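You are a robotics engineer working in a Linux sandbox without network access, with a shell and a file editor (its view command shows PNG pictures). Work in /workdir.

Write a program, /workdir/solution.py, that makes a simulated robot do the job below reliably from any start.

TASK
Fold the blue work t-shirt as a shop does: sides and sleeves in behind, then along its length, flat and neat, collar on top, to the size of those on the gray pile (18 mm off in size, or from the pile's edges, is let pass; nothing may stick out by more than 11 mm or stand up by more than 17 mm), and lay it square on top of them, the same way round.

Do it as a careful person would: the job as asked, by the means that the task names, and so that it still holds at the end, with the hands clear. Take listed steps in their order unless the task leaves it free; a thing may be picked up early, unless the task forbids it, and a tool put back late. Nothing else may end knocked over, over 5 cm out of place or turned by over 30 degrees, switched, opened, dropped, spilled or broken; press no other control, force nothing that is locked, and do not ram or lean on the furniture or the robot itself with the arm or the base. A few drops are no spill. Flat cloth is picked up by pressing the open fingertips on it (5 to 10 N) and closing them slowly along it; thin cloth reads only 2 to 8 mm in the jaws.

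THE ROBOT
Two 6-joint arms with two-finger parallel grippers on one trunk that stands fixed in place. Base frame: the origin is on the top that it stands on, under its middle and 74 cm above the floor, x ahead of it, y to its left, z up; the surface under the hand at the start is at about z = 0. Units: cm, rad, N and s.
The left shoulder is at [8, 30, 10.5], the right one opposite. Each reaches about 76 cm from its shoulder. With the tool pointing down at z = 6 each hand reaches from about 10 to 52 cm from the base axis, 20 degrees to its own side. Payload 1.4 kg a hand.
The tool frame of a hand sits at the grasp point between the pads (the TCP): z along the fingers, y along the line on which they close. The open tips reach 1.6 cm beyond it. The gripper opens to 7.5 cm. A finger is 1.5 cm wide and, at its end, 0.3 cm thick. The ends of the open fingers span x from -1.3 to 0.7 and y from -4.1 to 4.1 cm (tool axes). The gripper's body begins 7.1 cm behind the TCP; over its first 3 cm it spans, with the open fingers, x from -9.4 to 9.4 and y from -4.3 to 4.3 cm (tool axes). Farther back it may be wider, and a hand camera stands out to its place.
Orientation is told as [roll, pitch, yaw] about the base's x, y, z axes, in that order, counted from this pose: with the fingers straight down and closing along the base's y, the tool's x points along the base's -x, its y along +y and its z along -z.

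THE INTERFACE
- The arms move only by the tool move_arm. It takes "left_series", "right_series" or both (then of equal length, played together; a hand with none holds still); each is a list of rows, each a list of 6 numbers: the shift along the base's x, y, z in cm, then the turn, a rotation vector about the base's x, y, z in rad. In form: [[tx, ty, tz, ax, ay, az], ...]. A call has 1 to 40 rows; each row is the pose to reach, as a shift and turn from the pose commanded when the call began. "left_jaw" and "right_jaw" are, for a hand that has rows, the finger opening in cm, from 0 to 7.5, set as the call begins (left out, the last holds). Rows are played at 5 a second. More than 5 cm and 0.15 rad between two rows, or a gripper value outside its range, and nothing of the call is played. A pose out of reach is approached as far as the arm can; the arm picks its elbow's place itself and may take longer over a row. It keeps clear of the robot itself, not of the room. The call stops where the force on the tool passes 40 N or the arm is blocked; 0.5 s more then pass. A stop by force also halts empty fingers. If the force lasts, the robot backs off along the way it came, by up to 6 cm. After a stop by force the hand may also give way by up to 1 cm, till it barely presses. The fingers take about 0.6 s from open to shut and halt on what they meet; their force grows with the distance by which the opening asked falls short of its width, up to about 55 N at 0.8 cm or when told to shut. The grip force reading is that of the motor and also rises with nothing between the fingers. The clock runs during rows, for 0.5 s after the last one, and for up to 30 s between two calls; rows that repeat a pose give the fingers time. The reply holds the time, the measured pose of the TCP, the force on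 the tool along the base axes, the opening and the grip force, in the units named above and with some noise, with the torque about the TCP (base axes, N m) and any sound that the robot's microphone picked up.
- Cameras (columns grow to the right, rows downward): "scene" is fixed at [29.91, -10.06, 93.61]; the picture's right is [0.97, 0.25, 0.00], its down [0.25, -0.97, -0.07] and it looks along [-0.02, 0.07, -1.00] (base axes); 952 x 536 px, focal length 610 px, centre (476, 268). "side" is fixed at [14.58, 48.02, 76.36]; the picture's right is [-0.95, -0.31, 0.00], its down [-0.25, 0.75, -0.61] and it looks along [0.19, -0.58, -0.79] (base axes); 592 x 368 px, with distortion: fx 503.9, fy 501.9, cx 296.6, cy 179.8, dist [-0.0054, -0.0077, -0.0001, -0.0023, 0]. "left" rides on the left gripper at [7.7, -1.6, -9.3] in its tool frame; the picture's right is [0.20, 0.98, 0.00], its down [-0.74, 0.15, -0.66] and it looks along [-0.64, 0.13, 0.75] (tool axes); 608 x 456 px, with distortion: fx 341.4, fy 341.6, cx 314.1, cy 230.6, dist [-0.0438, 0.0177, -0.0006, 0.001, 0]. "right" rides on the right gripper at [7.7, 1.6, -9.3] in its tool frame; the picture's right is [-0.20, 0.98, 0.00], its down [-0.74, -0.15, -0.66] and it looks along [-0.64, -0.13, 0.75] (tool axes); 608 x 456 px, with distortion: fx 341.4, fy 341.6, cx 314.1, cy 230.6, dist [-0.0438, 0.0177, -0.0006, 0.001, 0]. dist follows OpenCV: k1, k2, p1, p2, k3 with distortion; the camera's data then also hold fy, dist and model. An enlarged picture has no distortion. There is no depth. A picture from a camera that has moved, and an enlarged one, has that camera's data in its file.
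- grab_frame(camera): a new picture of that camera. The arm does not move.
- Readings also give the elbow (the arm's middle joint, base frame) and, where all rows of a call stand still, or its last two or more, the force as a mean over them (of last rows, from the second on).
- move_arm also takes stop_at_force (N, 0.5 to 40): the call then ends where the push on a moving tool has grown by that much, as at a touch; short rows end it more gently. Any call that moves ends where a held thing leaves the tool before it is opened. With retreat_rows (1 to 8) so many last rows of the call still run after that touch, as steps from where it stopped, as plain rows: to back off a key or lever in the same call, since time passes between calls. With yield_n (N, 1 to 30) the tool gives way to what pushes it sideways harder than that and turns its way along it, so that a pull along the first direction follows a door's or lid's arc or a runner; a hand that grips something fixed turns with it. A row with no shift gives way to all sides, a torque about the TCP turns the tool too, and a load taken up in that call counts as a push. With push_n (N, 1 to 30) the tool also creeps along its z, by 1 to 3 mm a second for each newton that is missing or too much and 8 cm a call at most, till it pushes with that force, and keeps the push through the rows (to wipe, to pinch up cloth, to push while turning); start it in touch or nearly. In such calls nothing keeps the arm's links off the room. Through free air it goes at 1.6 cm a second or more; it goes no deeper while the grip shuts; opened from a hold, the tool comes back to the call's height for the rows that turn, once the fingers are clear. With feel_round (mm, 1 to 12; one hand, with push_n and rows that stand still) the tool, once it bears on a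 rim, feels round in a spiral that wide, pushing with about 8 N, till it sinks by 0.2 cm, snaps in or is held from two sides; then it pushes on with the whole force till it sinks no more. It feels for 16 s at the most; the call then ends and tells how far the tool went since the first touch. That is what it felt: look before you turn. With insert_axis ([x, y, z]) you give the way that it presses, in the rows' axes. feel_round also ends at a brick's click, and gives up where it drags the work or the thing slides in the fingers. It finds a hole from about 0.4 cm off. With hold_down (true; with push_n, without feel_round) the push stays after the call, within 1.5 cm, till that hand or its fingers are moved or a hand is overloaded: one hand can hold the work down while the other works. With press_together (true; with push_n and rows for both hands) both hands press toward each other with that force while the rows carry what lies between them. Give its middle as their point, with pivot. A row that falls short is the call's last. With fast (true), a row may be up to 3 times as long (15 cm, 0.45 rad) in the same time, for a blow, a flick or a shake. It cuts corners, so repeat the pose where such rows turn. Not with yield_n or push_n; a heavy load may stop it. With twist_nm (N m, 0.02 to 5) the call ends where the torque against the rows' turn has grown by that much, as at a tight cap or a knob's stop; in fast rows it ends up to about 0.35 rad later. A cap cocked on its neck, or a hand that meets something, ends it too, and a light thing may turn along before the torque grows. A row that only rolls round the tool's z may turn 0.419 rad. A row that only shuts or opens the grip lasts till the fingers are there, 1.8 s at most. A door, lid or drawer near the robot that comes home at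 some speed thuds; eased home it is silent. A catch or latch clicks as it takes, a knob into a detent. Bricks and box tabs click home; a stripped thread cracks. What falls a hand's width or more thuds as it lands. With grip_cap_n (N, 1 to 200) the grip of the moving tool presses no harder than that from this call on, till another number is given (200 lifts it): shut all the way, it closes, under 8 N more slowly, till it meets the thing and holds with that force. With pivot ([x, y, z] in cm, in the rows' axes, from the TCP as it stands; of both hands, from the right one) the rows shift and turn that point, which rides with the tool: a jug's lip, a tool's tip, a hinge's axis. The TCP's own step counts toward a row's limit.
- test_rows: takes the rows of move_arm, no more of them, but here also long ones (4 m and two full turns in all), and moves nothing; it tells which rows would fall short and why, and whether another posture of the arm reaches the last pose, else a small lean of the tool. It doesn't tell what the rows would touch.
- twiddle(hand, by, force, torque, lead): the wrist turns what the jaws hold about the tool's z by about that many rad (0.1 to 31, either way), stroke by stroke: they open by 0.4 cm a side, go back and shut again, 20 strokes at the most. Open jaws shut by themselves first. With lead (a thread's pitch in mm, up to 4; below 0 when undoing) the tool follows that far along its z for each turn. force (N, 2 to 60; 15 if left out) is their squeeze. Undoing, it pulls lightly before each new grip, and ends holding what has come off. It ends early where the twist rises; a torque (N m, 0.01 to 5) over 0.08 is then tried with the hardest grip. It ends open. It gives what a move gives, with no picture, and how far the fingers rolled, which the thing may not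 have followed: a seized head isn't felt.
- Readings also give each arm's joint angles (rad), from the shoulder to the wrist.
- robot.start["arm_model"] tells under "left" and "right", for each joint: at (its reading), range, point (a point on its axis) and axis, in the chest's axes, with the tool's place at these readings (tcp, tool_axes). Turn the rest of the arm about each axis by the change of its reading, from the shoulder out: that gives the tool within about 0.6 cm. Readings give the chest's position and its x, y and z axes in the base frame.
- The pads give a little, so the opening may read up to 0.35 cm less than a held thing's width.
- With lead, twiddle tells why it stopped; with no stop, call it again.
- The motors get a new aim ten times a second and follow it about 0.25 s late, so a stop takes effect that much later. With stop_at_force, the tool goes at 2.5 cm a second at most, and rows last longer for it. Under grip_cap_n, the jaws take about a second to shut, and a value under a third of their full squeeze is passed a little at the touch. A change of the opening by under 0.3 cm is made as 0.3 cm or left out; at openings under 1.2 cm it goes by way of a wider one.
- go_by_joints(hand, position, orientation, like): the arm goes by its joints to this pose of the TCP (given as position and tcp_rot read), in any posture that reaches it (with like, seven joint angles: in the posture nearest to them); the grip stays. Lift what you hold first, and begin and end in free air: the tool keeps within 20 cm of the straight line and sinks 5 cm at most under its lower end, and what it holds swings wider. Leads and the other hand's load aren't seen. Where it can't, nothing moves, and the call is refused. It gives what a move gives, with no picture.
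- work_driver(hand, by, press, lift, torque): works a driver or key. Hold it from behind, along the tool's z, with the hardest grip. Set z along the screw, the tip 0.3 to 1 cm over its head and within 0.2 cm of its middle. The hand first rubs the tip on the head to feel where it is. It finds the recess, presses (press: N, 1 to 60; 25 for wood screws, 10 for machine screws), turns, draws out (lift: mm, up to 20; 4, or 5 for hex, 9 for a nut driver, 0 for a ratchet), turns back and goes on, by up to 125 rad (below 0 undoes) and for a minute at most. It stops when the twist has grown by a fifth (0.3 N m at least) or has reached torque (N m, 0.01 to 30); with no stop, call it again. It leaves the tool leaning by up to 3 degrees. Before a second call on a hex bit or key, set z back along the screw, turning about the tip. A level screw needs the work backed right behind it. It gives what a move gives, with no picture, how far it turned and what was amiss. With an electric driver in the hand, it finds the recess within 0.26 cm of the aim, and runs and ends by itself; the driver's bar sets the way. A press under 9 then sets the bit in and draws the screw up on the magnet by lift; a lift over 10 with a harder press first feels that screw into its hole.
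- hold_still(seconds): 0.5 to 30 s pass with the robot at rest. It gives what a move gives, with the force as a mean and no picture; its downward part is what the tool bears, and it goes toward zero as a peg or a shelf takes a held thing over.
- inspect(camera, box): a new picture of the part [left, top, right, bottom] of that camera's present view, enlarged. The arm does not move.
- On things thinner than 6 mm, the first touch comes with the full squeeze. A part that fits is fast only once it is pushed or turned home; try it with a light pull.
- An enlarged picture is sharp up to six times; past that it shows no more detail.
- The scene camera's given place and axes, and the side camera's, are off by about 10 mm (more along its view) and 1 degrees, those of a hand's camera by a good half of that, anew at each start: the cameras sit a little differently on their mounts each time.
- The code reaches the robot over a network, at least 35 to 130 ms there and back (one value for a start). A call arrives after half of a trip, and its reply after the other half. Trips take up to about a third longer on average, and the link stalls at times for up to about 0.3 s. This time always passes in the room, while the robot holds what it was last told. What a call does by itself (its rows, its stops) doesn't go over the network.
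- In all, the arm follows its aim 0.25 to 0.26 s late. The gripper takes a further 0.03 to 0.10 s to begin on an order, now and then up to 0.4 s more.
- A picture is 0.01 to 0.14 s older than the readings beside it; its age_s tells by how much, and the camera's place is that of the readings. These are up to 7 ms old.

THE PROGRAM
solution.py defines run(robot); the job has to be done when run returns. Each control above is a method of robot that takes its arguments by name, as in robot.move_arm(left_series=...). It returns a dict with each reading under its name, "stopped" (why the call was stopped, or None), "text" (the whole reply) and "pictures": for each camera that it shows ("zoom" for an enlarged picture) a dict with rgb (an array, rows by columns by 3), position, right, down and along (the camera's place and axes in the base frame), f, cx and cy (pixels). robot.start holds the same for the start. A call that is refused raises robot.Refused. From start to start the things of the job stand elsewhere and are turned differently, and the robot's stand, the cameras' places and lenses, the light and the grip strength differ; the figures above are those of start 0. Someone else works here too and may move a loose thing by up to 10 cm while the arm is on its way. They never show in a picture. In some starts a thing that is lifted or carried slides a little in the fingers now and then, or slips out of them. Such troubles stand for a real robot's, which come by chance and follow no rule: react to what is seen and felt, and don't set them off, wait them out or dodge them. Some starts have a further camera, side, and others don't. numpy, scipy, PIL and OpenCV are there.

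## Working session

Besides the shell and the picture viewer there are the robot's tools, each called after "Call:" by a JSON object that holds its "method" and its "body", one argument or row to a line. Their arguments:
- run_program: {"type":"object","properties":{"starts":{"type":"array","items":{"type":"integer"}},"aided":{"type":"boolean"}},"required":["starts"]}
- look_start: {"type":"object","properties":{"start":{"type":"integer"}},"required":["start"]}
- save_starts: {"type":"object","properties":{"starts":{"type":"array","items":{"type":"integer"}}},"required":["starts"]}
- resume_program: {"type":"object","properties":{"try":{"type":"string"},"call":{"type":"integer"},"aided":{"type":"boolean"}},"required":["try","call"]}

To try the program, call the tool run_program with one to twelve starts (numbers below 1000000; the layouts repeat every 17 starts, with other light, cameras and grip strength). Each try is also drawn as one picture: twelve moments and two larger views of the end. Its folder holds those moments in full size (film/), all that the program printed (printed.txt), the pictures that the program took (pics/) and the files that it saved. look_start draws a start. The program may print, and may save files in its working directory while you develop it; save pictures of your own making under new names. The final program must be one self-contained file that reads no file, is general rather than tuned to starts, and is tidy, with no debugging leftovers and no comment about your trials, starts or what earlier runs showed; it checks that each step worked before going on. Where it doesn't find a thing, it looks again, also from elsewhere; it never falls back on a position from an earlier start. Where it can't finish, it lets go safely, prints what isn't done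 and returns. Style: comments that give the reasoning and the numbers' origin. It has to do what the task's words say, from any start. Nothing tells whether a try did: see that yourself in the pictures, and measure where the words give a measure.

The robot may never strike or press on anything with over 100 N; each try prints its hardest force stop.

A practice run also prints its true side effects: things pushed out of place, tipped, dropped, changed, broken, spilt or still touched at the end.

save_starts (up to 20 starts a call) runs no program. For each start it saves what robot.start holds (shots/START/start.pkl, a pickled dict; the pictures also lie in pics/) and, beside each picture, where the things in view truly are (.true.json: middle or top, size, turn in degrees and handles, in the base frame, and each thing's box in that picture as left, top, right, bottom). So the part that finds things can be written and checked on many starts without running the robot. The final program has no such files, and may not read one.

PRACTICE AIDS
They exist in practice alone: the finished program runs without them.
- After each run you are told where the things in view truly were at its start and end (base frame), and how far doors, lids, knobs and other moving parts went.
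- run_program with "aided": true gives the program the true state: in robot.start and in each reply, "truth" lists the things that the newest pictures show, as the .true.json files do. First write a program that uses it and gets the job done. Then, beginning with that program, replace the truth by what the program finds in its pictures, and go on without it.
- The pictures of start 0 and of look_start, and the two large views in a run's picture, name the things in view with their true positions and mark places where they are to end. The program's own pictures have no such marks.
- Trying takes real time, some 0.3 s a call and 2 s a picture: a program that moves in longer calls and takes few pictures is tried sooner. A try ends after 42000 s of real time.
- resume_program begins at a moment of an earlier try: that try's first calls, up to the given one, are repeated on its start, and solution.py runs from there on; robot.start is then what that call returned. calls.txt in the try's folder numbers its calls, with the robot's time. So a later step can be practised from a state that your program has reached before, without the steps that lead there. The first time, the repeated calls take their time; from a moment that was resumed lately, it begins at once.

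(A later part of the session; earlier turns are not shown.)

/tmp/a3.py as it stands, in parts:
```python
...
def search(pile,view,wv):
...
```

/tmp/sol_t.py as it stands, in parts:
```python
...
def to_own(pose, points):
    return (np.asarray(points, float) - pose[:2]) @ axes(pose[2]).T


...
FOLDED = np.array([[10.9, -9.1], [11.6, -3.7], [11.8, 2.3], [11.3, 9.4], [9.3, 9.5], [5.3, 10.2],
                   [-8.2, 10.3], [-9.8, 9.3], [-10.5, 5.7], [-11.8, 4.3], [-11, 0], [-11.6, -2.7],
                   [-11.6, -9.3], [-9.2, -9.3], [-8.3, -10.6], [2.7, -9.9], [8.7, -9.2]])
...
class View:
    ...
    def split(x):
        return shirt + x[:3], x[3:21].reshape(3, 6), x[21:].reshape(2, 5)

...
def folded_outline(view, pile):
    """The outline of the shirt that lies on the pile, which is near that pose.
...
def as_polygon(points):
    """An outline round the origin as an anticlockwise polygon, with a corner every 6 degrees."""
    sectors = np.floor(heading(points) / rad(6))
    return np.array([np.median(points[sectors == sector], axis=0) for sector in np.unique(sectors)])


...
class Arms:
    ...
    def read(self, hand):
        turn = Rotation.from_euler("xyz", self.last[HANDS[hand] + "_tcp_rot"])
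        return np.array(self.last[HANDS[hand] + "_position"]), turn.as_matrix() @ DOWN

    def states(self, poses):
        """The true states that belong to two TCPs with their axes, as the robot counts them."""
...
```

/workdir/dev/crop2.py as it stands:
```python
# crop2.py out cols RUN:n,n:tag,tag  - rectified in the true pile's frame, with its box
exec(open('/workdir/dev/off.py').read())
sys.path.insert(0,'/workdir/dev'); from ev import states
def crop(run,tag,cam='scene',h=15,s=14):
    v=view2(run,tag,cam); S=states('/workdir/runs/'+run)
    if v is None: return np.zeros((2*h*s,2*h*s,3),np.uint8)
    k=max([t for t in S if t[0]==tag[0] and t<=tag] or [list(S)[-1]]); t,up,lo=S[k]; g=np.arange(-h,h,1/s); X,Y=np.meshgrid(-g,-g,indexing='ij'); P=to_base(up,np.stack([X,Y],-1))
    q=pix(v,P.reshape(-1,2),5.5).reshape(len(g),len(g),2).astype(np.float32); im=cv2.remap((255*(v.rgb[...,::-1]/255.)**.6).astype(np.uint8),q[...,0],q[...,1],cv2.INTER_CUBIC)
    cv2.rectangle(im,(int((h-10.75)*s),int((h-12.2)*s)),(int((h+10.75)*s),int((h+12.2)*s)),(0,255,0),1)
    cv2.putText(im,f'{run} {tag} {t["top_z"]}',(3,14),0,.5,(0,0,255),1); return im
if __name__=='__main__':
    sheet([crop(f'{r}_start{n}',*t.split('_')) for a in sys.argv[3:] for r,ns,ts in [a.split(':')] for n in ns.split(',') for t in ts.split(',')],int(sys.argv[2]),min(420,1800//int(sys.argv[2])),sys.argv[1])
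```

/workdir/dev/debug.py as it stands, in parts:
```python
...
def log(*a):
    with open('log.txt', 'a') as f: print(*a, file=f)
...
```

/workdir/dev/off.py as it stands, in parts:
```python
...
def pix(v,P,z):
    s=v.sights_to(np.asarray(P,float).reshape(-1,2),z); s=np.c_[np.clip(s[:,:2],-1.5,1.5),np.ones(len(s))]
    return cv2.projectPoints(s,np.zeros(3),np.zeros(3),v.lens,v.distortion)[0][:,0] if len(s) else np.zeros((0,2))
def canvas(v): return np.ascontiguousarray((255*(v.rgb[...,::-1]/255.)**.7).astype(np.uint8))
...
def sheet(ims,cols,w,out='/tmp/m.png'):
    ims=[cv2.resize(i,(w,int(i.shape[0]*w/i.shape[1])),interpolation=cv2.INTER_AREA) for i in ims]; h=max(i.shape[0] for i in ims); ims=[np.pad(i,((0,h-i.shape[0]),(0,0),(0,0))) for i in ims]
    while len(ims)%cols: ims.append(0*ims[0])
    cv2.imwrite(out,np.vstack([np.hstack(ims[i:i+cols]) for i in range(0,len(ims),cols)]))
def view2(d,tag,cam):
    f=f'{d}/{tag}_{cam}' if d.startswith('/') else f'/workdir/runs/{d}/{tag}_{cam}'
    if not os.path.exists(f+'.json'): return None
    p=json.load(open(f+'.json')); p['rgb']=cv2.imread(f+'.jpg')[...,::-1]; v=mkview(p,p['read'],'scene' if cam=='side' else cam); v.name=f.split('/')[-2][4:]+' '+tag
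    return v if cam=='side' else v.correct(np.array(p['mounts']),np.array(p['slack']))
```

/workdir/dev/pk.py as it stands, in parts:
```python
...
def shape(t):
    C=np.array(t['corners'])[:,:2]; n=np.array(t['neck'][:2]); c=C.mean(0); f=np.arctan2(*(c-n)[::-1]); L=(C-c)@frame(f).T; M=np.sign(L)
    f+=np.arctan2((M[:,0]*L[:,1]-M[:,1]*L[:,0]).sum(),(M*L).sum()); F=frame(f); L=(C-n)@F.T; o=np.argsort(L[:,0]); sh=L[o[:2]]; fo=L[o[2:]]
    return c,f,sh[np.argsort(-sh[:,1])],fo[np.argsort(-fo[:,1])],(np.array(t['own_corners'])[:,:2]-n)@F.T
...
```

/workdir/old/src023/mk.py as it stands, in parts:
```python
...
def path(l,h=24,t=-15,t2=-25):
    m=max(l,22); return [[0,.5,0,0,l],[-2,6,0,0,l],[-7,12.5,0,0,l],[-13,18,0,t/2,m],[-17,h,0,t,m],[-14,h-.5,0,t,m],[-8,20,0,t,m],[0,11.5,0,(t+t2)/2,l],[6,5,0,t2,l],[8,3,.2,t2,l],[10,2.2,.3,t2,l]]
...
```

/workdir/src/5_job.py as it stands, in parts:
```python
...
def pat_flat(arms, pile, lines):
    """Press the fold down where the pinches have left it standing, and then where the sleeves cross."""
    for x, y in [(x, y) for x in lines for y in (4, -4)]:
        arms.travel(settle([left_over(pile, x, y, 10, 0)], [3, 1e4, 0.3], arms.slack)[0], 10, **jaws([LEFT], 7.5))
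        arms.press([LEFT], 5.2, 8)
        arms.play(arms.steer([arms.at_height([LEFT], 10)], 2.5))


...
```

Call:
{"method": "run_program", "body": {
  "starts": [0,1,2,3,4,5,7,8,10,12,13,14],
  "aided": true
}}

```text
start 0: the program ran to its end; ended at 260 s after 138 calls; force stops 0; side effects: tee pile was pushed out of place; picture: runs/033_start0/film.png
truly, at the start (base frame, cm): blue work t-shirt middle [35.4, -9.2, 0.2], its own corners (two of the hem, then the upper outer ends) [[45.9, 20.8, 0.2], [10.8, 10.8, 0.3], [12.5, -28.9, 0.3], [65.3, -13.8, 0.3]], the middle of its top edge [41.6, -30.7, 0.2], 100% lying open; folded gray t-shirt middle [43.9, 37.5, 3.1], turned 80.0 degrees; folded gray t-shirt middle [43.0, 37.9, 1.0], turned 78.0 degrees; white wash tub middle [7.0, -56.0, 3.5], turned 90.0 degrees
truly, at the end (base frame, cm): blue work t-shirt middle [41.1, 13.4, 5.2], its own corners (two of the hem, then the upper outer ends) [[27.2, 5.9, 5.6], [29.9, 19.7, 4.8], [32.9, 13.5, 4.8], [37.2, 17.4, 5.0]], the middle of its top edge [29.4, 13.8, 4.6], 28% lying open; white wash tub middle [7.0, -56.0, 3.5], turned 90.0 degrees
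Done: the folded shirt lies on the pile.

start 1: the program ran to its end; ended at 256 s after 138 calls; force stops 0; side effects: tee pile was pushed out of place; picture: runs/033_start1/film.png
truly, at the start (base frame, cm): blue work t-shirt middle [33.9, -8.8, 0.2], its own corners (two of the hem, then the upper outer ends) [[42.9, 21.7, 0.2], [8.3, 10.0, 0.3], [11.9, -29.5, 0.3], [63.9, -12.0, 0.3]], the middle of its top edge [41.0, -30.0, 0.2], 100% lying open; folded gray t-shirt middle [43.7, 41.5, 3.1], turned 109.0 degrees; folded gray t-shirt middle [42.8, 40.2, 1.0], turned 106.0 degrees; white wash tub middle [7.0, -56.0, 3.5], turned 90.0 degrees
truly, at the end (base frame, cm): blue work t-shirt middle [41.1, 11.7, 5.3], its own corners (two of the hem, then the upper outer ends) [[29.2, 7.0, 4.5], [28.4, 21.7, 4.9], [34.4, 9.7, 5.0], [36.4, 14.9, 5.5]], the middle of its top edge [29.3, 12.6, 4.8], 28% lying open; white wash tub middle [7.0, -56.0, 3.5], turned 90.0 degrees
Done: the folded shirt lies on the pile.

start 2: the program ran to its end; ended at 251 s after 138 calls; force stops 0; side effects: tee pile was pushed out of place; picture: runs/033_start2/film.png
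truly, at the start (base frame, cm): blue work t-shirt middle [38.2, -10.4, 0.2], its own corners (two of the hem, then the upper outer ends) [[52.4, 18.0, 0.2], [16.4, 12.6, 0.3], [13.0, -27.0, 0.3], [67.2, -18.9, 0.3]], the middle of its top edge [41.5, -32.5, 0.2], 100% lying open; folded gray t-shirt middle [48.3, 37.5, 3.1], turned 97.0 degrees; folded gray t-shirt middle [47.1, 36.5, 1.0], turned 94.0 degrees; white wash tub middle [7.0, -56.0, 3.5], turned 90.0 degrees
truly, at the end (base frame, cm): blue work t-shirt middle [42.1, 14.9, 5.2], its own corners (two of the hem, then the upper outer ends) [[28.5, 9.0, 4.5], [31.3, 23.1, 4.7], [35.9, 13.5, 4.7], [38.5, 18.3, 5.0]], the middle of its top edge [30.1, 15.7, 4.7], 28% lying open; white wash tub middle [7.0, -56.0, 3.5], turned 90.0 degrees
Done: the folded shirt lies on the pile.

start 3: the program ran to its end; ended at 248 s after 134 calls; force stops 0; side effects: tee pile was pushed out of place; picture: runs/033_start3/film.png
truly, at the start (base frame, cm): blue work t-shirt middle [34.2, -31.6, 0.2], its own corners (two of the hem, then the upper outer ends) [[46.8, -2.5, 0.2], [11.1, -9.9, 0.3], [9.9, -49.6, 0.3], [63.6, -38.4, 0.3]], the middle of its top edge [38.7, -53.5, 0.2], 100% lying open; folded gray t-shirt middle [42.9, 24.5, 3.1], turned 76.0 degrees; folded gray t-shirt middle [42.0, 24.6, 1.0], turned 73.0 degrees
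truly, at the end (base frame, cm): blue work t-shirt middle [41.2, 12.7, 5.4], its own corners (two of the hem, then the upper outer ends) [[28.9, 7.6, 5.3], [29.2, 19.5, 5.1], [35.6, 8.9, 6.3], [36.5, 18.2, 5.4]], the middle of its top edge [29.4, 14.0, 4.6], 26% lying open; white wash tub middle [7.0, -76.0, 3.5], turned 90.0 degrees
Done: the folded shirt lies on the pile.

start 4: the program ran to its end; ended at 246 s after 138 calls; force stops 0; side effects: tee pile was pushed out of place; picture: runs/033_start4/film.png
truly, at the start (base frame, cm): blue work t-shirt middle [36.7, -12.1, 0.2], its own corners (two of the hem, then the upper outer ends) [[48.0, 17.6, 0.2], [12.6, 8.6, 0.3], [13.3, -31.1, 0.3], [66.4, -17.6, 0.3]], the middle of its top edge [42.3, -33.8, 0.2], 100% lying open; folded gray t-shirt middle [45.8, 37.7, 3.1], turned 83.0 degrees; folded gray t-shirt middle [44.9, 38.1, 1.0], turned 80.0 degrees; white wash tub middle [7.0, -56.0, 3.5], turned 90.0 degrees
truly, at the end (base frame, cm): blue work t-shirt middle [42.1, 14.5, 5.3], its own corners (two of the hem, then the upper outer ends) [[30.5, 11.1, 4.5], [30.5, 18.7, 4.8], [35.8, 12.7, 5.3], [37.0, 17.5, 5.0]], the middle of its top edge [29.9, 15.2, 4.7], 26% lying open; white wash tub middle [7.0, -56.0, 3.5], turned 90.0 degrees
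Done: the folded shirt lies on the pile.

start 5: the program ran to its end; ended at 239 s after 134 calls; force stops 0; side effects: tee pile was pushed out of place; picture: runs/033_start5/film.png
truly, at the start (base frame, cm): blue work t-shirt middle [35.9, -9.4, 0.2], its own corners (two of the hem, then the upper outer ends) [[46.1, 20.7, 0.2], [11.1, 10.5, 0.3], [13.0, -29.2, 0.2], [65.7, -13.9, 0.3]], the middle of its top edge [42.1, -30.9, 0.2], 100% lying open; folded gray t-shirt middle [41.1, 38.7, 3.1], turned 102.0 degrees; folded gray t-shirt middle [40.0, 37.4, 1.0], turned 99.0 degrees; white wash tub middle [7.0, -56.0, 3.5], turned 90.0 degrees
truly, at the end (base frame, cm): blue work t-shirt middle [41.0, 13.6, 5.3], its own corners (two of the hem, then the upper outer ends) [[28.7, 8.6, 5.0], [29.4, 20.3, 5.4], [34.4, 10.8, 5.2], [36.3, 18.2, 5.9]], the middle of its top edge [29.0, 15.6, 4.6], 26% lying open; white wash tub middle [7.0, -56.0, 3.5], turned 90.0 degrees
Done: the folded shirt lies on the pile.

start 7: the program ran to its end; ended at 236 s after 134 calls; force stops 0; side effects: tee pile was pushed out of place; picture: runs/033_start7/film.png
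truly, at the start (base frame, cm): blue work t-shirt middle [38.9, -11.7, 0.2], its own corners (two of the hem, then the upper outer ends) [[53.2, 16.7, 0.2], [17.1, 11.3, 0.3], [13.6, -28.2, 0.3], [67.9, -20.2, 0.3]], the middle of its top edge [42.2, -33.9, 0.2], 100% lying open; folded gray t-shirt middle [44.1, 41.0, 3.1], turned 109.0 degrees; folded gray t-shirt middle [43.2, 39.7, 1.0], turned 106.0 degrees; white wash tub middle [7.0, -56.0, 3.5], turned 90.0 degrees
truly, at the end (base frame, cm): blue work t-shirt middle [41.2, 14.8, 5.3], its own corners (two of the hem, then the upper outer ends) [[28.8, 10.6, 5.0], [30.2, 20.9, 4.7], [34.1, 13.5, 5.6], [36.9, 18.2, 4.9]], the middle of its top edge [29.0, 14.5, 4.3], 28% lying open; white wash tub middle [7.0, -56.0, 3.5], turned 90.0 degrees
Done: the folded shirt lies on the pile.

start 8: the program ran to its end; ended at 240 s after 134 calls; force stops 0; side effects: tee pile was pushed out of place; picture: runs/033_start8/film.png
truly, at the start (base frame, cm): blue work t-shirt middle [36.9, -7.3, 0.2], its own corners (two of the hem, then the upper outer ends) [[50.5, 21.4, 0.2], [14.5, 15.2, 0.3], [11.9, -24.4, 0.3], [66.0, -15.2, 0.3]], the middle of its top edge [40.6, -29.4, 0.2], 100% lying open; folded gray t-shirt middle [44.6, 41.4, 3.1], turned 118.0 degrees; folded gray t-shirt middle [44.0, 40.6, 1.0], turned 116.0 degrees; white wash tub middle [7.0, -56.0, 3.5], turned 90.0 degrees
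truly, at the end (base frame, cm): blue work t-shirt middle [41.8, 14.5, 5.2], its own corners (two of the hem, then the upper outer ends) [[29.1, 7.4, 5.4], [31.6, 20.9, 5.2], [34.8, 11.5, 5.1], [36.3, 17.5, 4.7]], the middle of its top edge [30.0, 15.1, 4.5], 28% lying open; white wash tub middle [7.0, -56.0, 3.5], turned 90.0 degrees
Done: the folded shirt lies on the pile.

start 10: the program ran to its end; ended at 237 s after 134 calls; force stops 0; side effects: tee pile was pushed out of place; picture: runs/033_start10/film.png
truly, at the start (base frame, cm): blue work t-shirt middle [37.6, -11.6, 0.2], its own corners (two of the hem, then the upper outer ends) [[50.2, 17.5, 0.2], [14.5, 10.2, 0.3], [13.3, -29.5, 0.3], [67.0, -18.5, 0.3]], the middle of its top edge [42.1, -33.5, 0.2], 100% lying open; folded gray t-shirt middle [36.2, 38.5, 3.1], turned 68.0 degrees; folded gray t-shirt middle [35.1, 38.1, 1.0], turned 65.0 degrees
truly, at the end (base frame, cm): blue work t-shirt middle [37.6, 14.4, 5.2], its own corners (two of the hem, then the upper outer ends) [[24.7, 8.2, 5.3], [26.0, 20.0, 5.0], [31.2, 10.7, 5.1], [33.2, 19.4, 5.2]], the middle of its top edge [26.0, 14.2, 4.4], 27% lying open; white wash tub middle [7.0, -61.0, 3.5], turned 90.0 degrees
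Done: the folded shirt lies on the pile.

start 12: the program ran to its end; ended at 230 s after 134 calls; force stops 0; side effects: tee pile was pushed out of place; picture: runs/033_start12/film.png
truly, at the start (base frame, cm): blue work t-shirt middle [39.0, -6.6, 0.2], its own corners (two of the hem, then the upper outer ends) [[53.0, 21.9, 0.2], [17.0, 16.2, 0.3], [13.9, -23.4, 0.3], [68.1, -14.9, 0.3]], the middle of its top edge [42.5, -28.7, 0.2], 100% lying open; folded gray t-shirt middle [41.9, 39.7, 3.1], turned 105.0 degrees; folded gray t-shirt middle [40.8, 38.4, 1.0], turned 102.0 degrees; white wash tub middle [7.0, -56.0, 3.5], turned 90.0 degrees
truly, at the end (base frame, cm): blue work t-shirt middle [41.2, 13.9, 5.3], its own corners (two of the hem, then the upper outer ends) [[28.6, 9.4, 4.3], [32.6, 20.2, 5.9], [33.1, 12.6, 5.8], [36.4, 18.1, 5.2]], the middle of its top edge [29.3, 15.1, 4.3], 27% lying open; white wash tub middle [7.0, -56.0, 3.5], turned 90.0 degrees
Done: the folded shirt lies on the pile.

start 13: the program ran to its end; ended at 259 s after 138 calls; force stops 0; side effects: tee pile was pushed out of place; picture: runs/033_start13/film.png
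truly, at the start (base frame, cm): blue work t-shirt middle [38.6, -6.2, 0.2], its own corners (two of the hem, then the upper outer ends) [[53.8, 21.6, 0.2], [17.6, 17.6, 0.3], [12.7, -21.9, 0.3], [67.3, -15.7, 0.3]], the middle of its top edge [41.1, -28.5, 0.2], 100% lying open; folded gray t-shirt middle [45.8, 36.9, 3.1], turned 83.0 degrees; folded gray t-shirt middle [44.9, 37.2, 1.0], turned 80.0 degrees; white wash tub middle [7.0, -56.0, 3.5], turned 90.0 degrees
truly, at the end (base frame, cm): blue work t-shirt middle [41.6, 12.7, 5.1], its own corners (two of the hem, then the upper outer ends) [[29.0, 2.8, 4.6], [29.4, 19.5, 4.8], [36.4, 8.9, 5.1], [37.1, 17.2, 5.2]], the middle of its top edge [29.9, 14.7, 4.7], 29% lying open; white wash tub middle [7.0, -56.0, 3.5], turned 90.0 degrees
Done: the folded shirt lies on the pile.

start 14: the program ran to its end; ended at 243 s after 134 calls; force stops 0; side effects: tee pile was pushed out of place; picture: runs/033_start14/film.png
truly, at the start (base frame, cm): blue work t-shirt middle [34.1, -9.9, 0.2], its own corners (two of the hem, then the upper outer ends) [[43.1, 20.6, 0.2], [8.5, 8.9, 0.3], [12.1, -30.6, 0.3], [64.1, -13.1, 0.3]], the middle of its top edge [41.2, -31.1, 0.2], 100% lying open; folded gray t-shirt middle [46.9, 41.0, 3.1], turned 76.0 degrees; folded gray t-shirt middle [46.0, 41.2, 1.0], turned 74.0 degrees; white wash tub middle [7.0, -56.0, 3.5], turned 90.0 degrees
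truly, at the end (base frame, cm): blue work t-shirt middle [40.9, 14.0, 5.3], its own corners (two of the hem, then the upper outer ends) [[28.5, 8.7, 4.7], [29.5, 21.5, 5.1], [34.7, 11.8, 5.8], [36.3, 18.3, 4.8]], the middle of its top edge [29.2, 14.3, 4.5], 28% lying open; white wash tub middle [7.0, -56.0, 3.5], turned 90.0 degrees
Done: the folded shirt lies on the pile.
```

```bash
cd /workdir; cat > dev/shape.py <<'EOF'
# shape.py RUN tag,tag : half widths along the length, trimmed-box stick-out, top, per stage (true pile frame)
exec(open('/workdir/dev/off.py').read())
sys.path.insert(0,'/workdir/dev'); from ev import states
np.set_printoptions(precision=1,sign=' ',floatmode='fixed')
def raster(P,s=20):
    m=np.zeros((36*s,36*s),np.uint8); cv2.fillPoly(m,[np.round((P[:,::-1]+18)*s).astype(np.int32)],1); return np.argwhere(m)/s-18
def measures(P):
    Q=raster(P); w=[np.ptp(Q[abs(Q[:,0]-x)<.5,1]) for x in (8,3,-3,-8)]
    q=np.percentile(Q,[2,98],axis=0); so=np.r_[q[0]-Q.min(0),Q.max(0)-q[1]]
    return np.r_[w,np.ptp(Q,axis=0),so]
if __name__=='__main__':
    print('w8 w3 w-3 w-8 | L W | stick back right front left | top'); print('gray',measures(FOLDED))
    runs=sorted(glob.glob(f'/workdir/runs/{sys.argv[1]}_start*'),key=lambda r:int(r.split('start')[1])); show=sys.argv[3].split(',') if len(sys.argv)>3 else []
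    for tag in sys.argv[2].split(','):
        R=[];C=[]
        for run in runs:
            S=states(run); v=view2(run,tag,'scene')
            if tag not in S or v is None: continue
            t,up,lo=S[tag]; P=as_polygon(to_own(up,folded_outline(v,up))); R.append(np.r_[measures(P),t['top_z']]); c=re.search(r"'code': '(\w*)'",open(run+'/log.txt').read()); C.append(c[1] if c else '')
            if tag in show: print('%4s'%run.split('start')[1],R[-1],C[-1])
        R=np.array(R); print(tag,R.mean(0),'sd',R.std(0)[[0,3,5,10]])
        if len(set(C))>1 and tag in show:
            X=np.array([[int(k) for k in c] for c in C],float); B=np.linalg.lstsq(np.c_[X,np.ones(len(X))],R,rcond=None)[0]
            for i in range(X.shape[1]): print('  f%d'%i,B[i])
EOF
timeout 400 python3 dev/shape.py 033 e01,e02,e03,e04,e05,e06 e01,e06; grep -c '!!' runs/033*/log.txt | grep -v ':0'; timeout 200 python3 dev/crop2.py /tmp/m.png 6 033:0,1,2,3,4,5,7,8,10,12,13,14:e01,e06
```

```text
w8 w3 w-3 w-8 | L W | stick back right front left | top
gray [ 19.1  20.1  20.6  20.9  23.6  20.9   1.0   1.0   0.8   0.6]
   0 [ 19.4  20.9  22.9  23.2  23.9  23.6   0.9   1.3   1.4   1.2   8.4] 1101
   1 [ 19.4  21.2  22.2  23.4  25.4  23.5   1.2   1.5   1.9   1.1   8.4] 0110
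   2 [ 18.3  19.6  22.0  23.4  24.7  23.4   1.2   1.0   1.4   1.8   8.5] 1011
   3 [ 17.9  19.3  21.0  21.2  24.5  21.6   1.5   1.4   1.0   1.0   8.4] 0101
   4 [ 18.1  19.2  20.1  21.1  25.1  21.2   1.7   1.5   0.8   0.6   8.5] 0010
   5 [ 18.1  19.9  21.8  21.2  25.0  22.1   1.5   1.2   0.8   1.3   8.6] 0001
   7 [ 18.6  18.9  20.9  21.6  25.2  21.6   1.3   1.1   1.1   1.2   8.0] 1000
   8 [ 19.6  20.7  22.6  22.8  24.6  23.1   1.2   1.1   1.0   1.1   8.4] 1100
  10 [ 19.3  20.2  21.6  22.7  24.5  22.7   1.4   1.2   0.8   1.4   7.6] 1110
  12 [ 17.5  19.4  21.3  23.5  24.8  23.5   1.2   1.8   1.2   1.4   8.3] 0111
  13 [ 20.2  21.5  23.2  24.0  24.5  24.0   1.2   1.2   0.9   1.2   8.0] 1011
  14 [ 18.9  19.7  21.3  21.9  24.0  22.0   0.9   1.2   0.8   1.1   7.8] 0000
e01 [ 18.8  20.1  21.7  22.5  24.7  22.7   1.3   1.3   1.1   1.2   8.2] sd [ 0.8  1.0  0.9  0.3]
  f0 [ 0.9  0.5  0.9  0.9 -0.2  0.8 -0.1 -0.3  0.0  0.2 -0.2]
  f1 [ 0.2  0.5  0.4  0.6 -0.1  0.6 -0.1  0.2  0.2  0.0  0.0]
  f2 [ 0.1  0.3  0.0  1.0  0.3  0.7  0.1  0.1  0.1  0.1 -0.0]
  f3 [-0.4  0.1  0.6  0.5 -0.2  0.7 -0.1  0.1  0.0  0.2  0.3]
e02 [ 18.8  20.1  21.3  21.6  24.7  21.9   1.3   1.1   1.1   1.0   8.3] sd [ 0.8  0.9  0.9  0.2]
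e03 [ 18.9  20.1  21.4  21.7  24.8  22.0   1.2   1.1   1.1   1.0   7.8] sd [ 0.8  1.0  0.9  0.3]
e04 [ 19.0  20.2  21.5  21.8  24.7  22.1   1.2   1.1   1.0   1.1   7.6] sd [ 0.8  1.0  0.9  0.3]
e05 [ 19.0  20.2  21.7  22.1  24.7  22.3   1.2   1.1   1.0   1.1   7.5] sd [ 0.7  0.9  0.9  0.3]
   0 [ 19.7  21.3  21.0  21.5  23.8  22.6   0.9   1.3   1.3   1.1   7.6] 1101
   1 [ 19.9  21.1  21.7  21.9  24.8  21.9   1.1   0.8   1.4   0.9   7.7] 0110
   2 [ 18.9  19.9  21.8  22.4  25.1  22.8   1.2   0.9   1.1   1.6   7.7] 1011
   3 [ 17.9  19.1  20.6  19.6  24.4  20.9   1.4   1.1   1.0   1.1   7.8] 0101
   4 [ 18.0  19.3  20.2  20.6  25.1  20.9   1.4   1.3   1.2   0.7   7.8] 0010
   5 [ 18.4  20.1  21.0  20.9  24.9  21.2   1.4   0.8   0.8   1.1   8.0] 0001
   7 [ 18.9  19.4  20.6  20.8  25.0  20.9   1.2   0.8   0.8   1.0   7.8] 1000
   8 [ 19.9  20.8  21.4  21.4  25.0  21.6   1.2   0.9   1.0   0.8   7.5] 1100
  10 [ 19.5  20.2  21.1  21.9  24.7  22.0   1.3   0.9   0.9   1.2   8.4] 1110
  12 [ 18.3  19.5  21.6  21.8  24.8  21.9   1.2   1.2   0.9   0.9   7.5] 0111
  13 [ 20.4  21.9  23.2  24.1  24.6  24.2   1.2   1.5   0.9   1.0   7.2] 1011
  14 [ 19.1  19.8  21.1  21.2  24.3  21.4   0.9   1.1   0.9   0.8   7.6] 0000
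e06 [ 19.1  20.2  21.3  21.5  24.7  21.9   1.2   1.1   1.0   1.0   7.7] sd [ 0.8  1.1  0.9  0.3]
  f0 [ 0.9  0.8  0.5  1.0 -0.0  1.0 -0.1 -0.0 -0.0  0.2 -0.0]
  f1 [ 0.3  0.3 -0.1 -0.3 -0.3 -0.1 -0.0 -0.0  0.1 -0.0  0.1]
  f2 [ 0.2  0.3  0.7  1.2  0.3  0.8  0.1  0.1  0.1  0.1  0.0]
  f3 [-0.2  0.2  0.5  0.4 -0.2  0.8  0.0  0.2 -0.0  0.2 -0.2]
```

View /tmp/m.png

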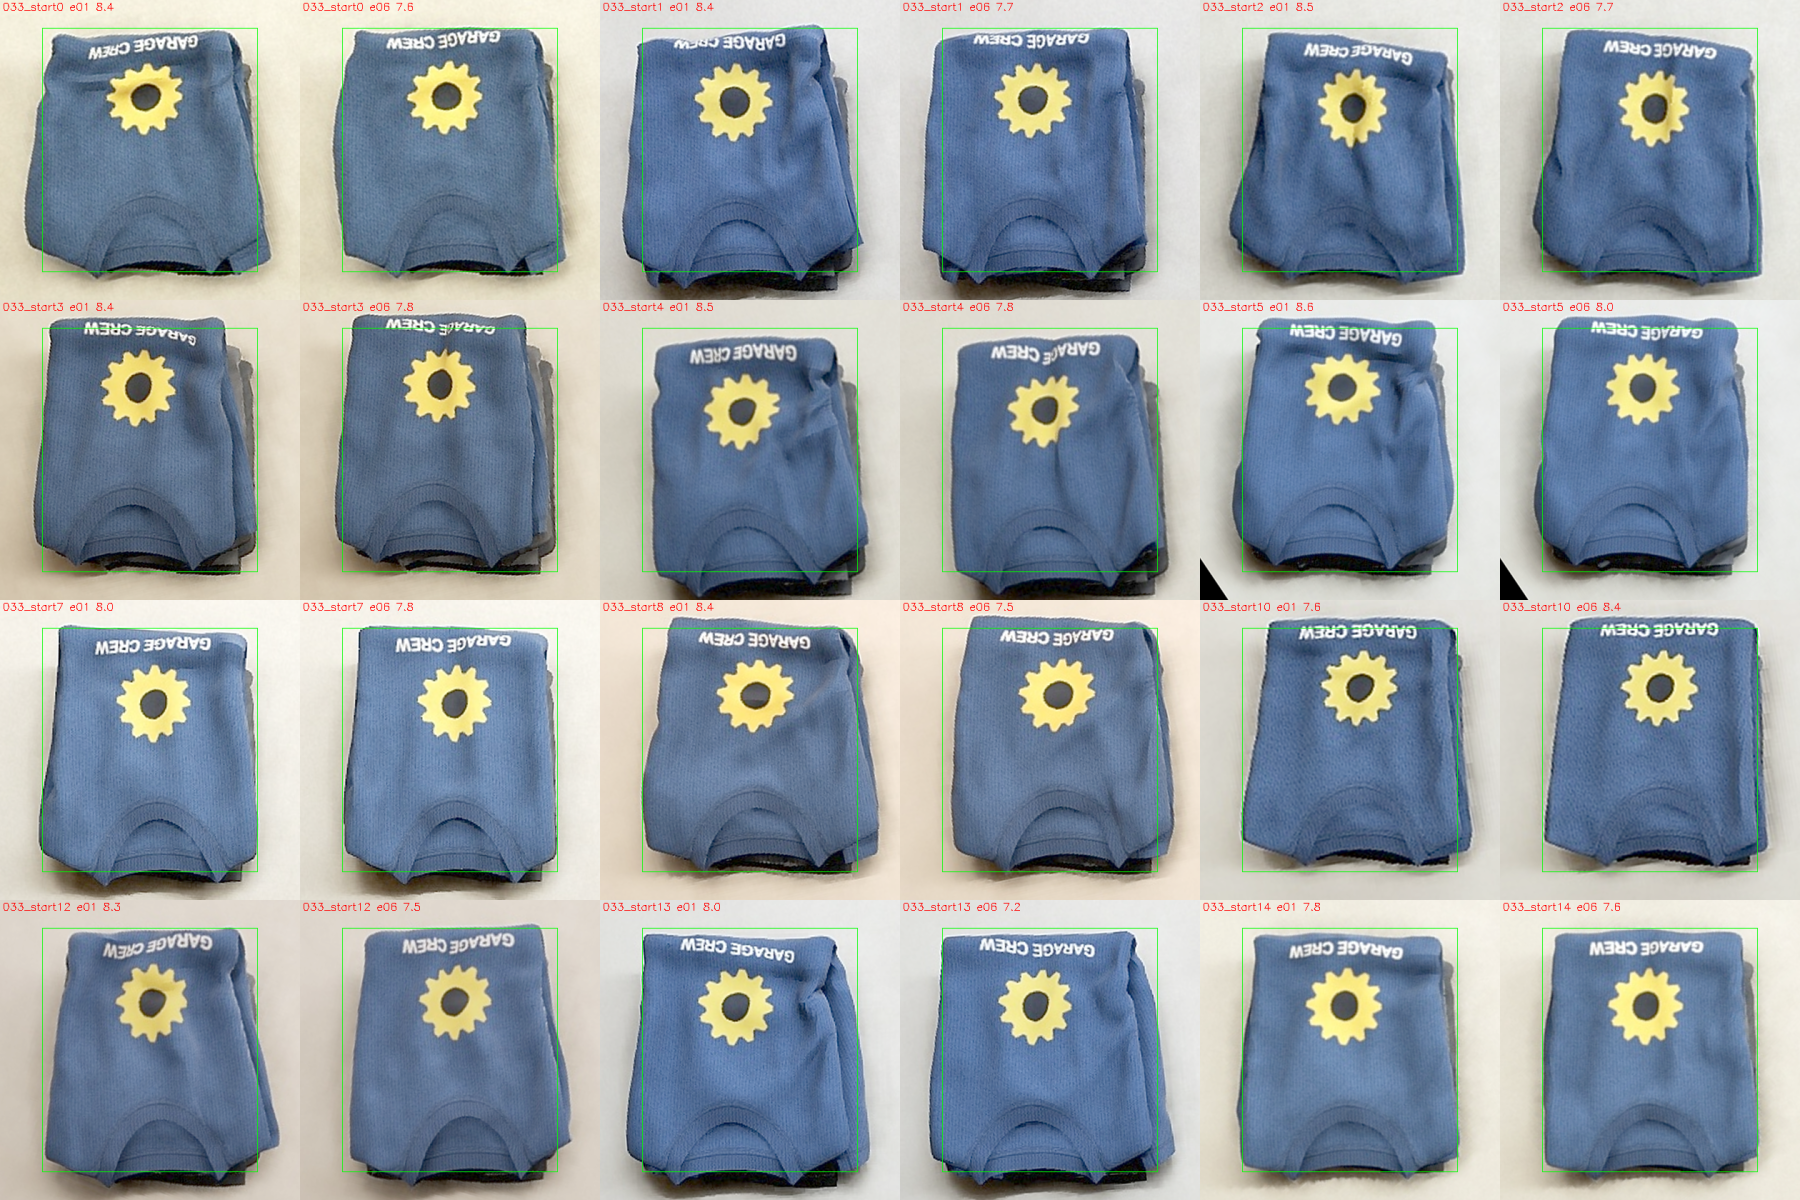

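```bash
cd /workdir; python3 - <<'EOF'
import sys,glob,re; sys.path.insert(0,'/workdir/dev'); from ev import *
for run in sorted(glob.glob('/workdir/runs/033_start*'),key=lambda r:int(r.split('start')[1])):
    S=states(run); t=open(run+'/log.txt').read()
    z=re.findall(r'e go<press<pat_flat.*\n +left \[ *([-\d.]+) +([-\d.]+) +([-\d.]+) *\]',t)
    print(run[-7:],[S['e0%d'%i][0]['top_z'] for i in range(1,7)],'strip',S['b03'][0]['top_z'],S['g01'][0]['top_z'],re.search(r"'code': '(\w*)'",t)[1],[a[2] for a in z[1::2]])
EOF
python3 - <<'EOF'
exec(open('/workdir/dev/off.py').read())
sys.path.insert(0,'/workdir/dev'); from ev import states
ims=[]
for n in [0,1,2,3,4,5,7,8,10,12,13,14]:
  for tag in ('e05',):
    run=f'033_start{n}'; v=view2(run,tag,'side')
    if v is None: continue
    t,up,lo=states('/workdir/runs/'+run)[tag]; c=pix(v,[up[:2]],6)[0].astype(int); im=np.pad(canvas(v),((200,200),(200,200),(0,0)))[c[1]+200-85:c[1]+200+85,c[0]+200-105:c[0]+200+105]
    im=cv2.resize(im,None,fx=3,fy=3,interpolation=cv2.INTER_CUBIC); cv2.putText(im,f'{n} {tag} {t["top_z"]}',(3,18),0,.7,(0,0,255),2); ims.append(im)
sheet(ims,3,560)
EOF
```

```text
_start0 [8.4, 8.4, 7.4, 7.5, 7.6, 7.6] strip 2.2 2.2 1101 ['4.83', '4.96', '4.79', '4.99', '4.82', '4.9']
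_start1 [8.4, 8.3, 7.8, 7.6, 7.3, 7.7] strip 2.6 2.4 0110 ['4.62', '5.01', '4.74', '4.77', '4.94', '4.86']
_start2 [8.5, 8.4, 8.2, 7.8, 7.5, 7.7] strip 2.5 2.1 1011 ['4.97', '4.91', '4.95', '5.07', '4.83', '4.91']
_start3 [8.4, 8.4, 7.9, 7.8, 7.8, 7.8] strip 2.8 2.6 0101 ['4.58', '4.37', '4.77', '4.76', '4.88', '4.81']
_start4 [8.5, 8.4, 7.6, 7.7, 7.8, 7.8] strip 2.7 2.5 0010 ['4.64', '5.01', '4.83', '5.05', '4.85', '5.02']
_start5 [8.6, 8.6, 8.3, 7.9, 8.0, 8.0] strip 2.5 2.3 0001 ['4.81', '4.72', '4.83', '5.05', '4.85', '4.92']
_start7 [8.0, 8.1, 8.0, 7.8, 7.4, 7.8] strip 2.6 2.6 1000 ['4.9', '5.1', '4.79', '4.96', '4.89', '4.91']
_start8 [8.4, 8.4, 7.5, 7.4, 7.2, 7.5] strip 2.5 2.5 1100 ['5.05', '4.99', '4.87', '4.96', '4.82', '4.87']
start10 [7.6, 8.4, 8.3, 8.3, 8.1, 8.4] strip 2.8 2.7 1110 ['5.05', '4.99', '4.9', '4.99', '4.84', '4.92']
start12 [8.3, 8.0, 7.2, 7.1, 7.0, 7.5] strip 2.9 2.5 0111 ['4.77', '4.95', '4.9', '4.95', '4.92', '4.91']
start13 [8.0, 7.9, 7.7, 7.2, 7.2, 7.2] strip 2.7 2.6 1011 ['4.78', '4.8', '4.81', '4.94', '4.84', '4.92']
start14 [7.8, 7.8, 7.7, 7.6, 7.5, 7.6] strip 2.7 2.8 0000 ['4.87', '4.83', '4.8', '4.9', '4.78', '4.82']
```

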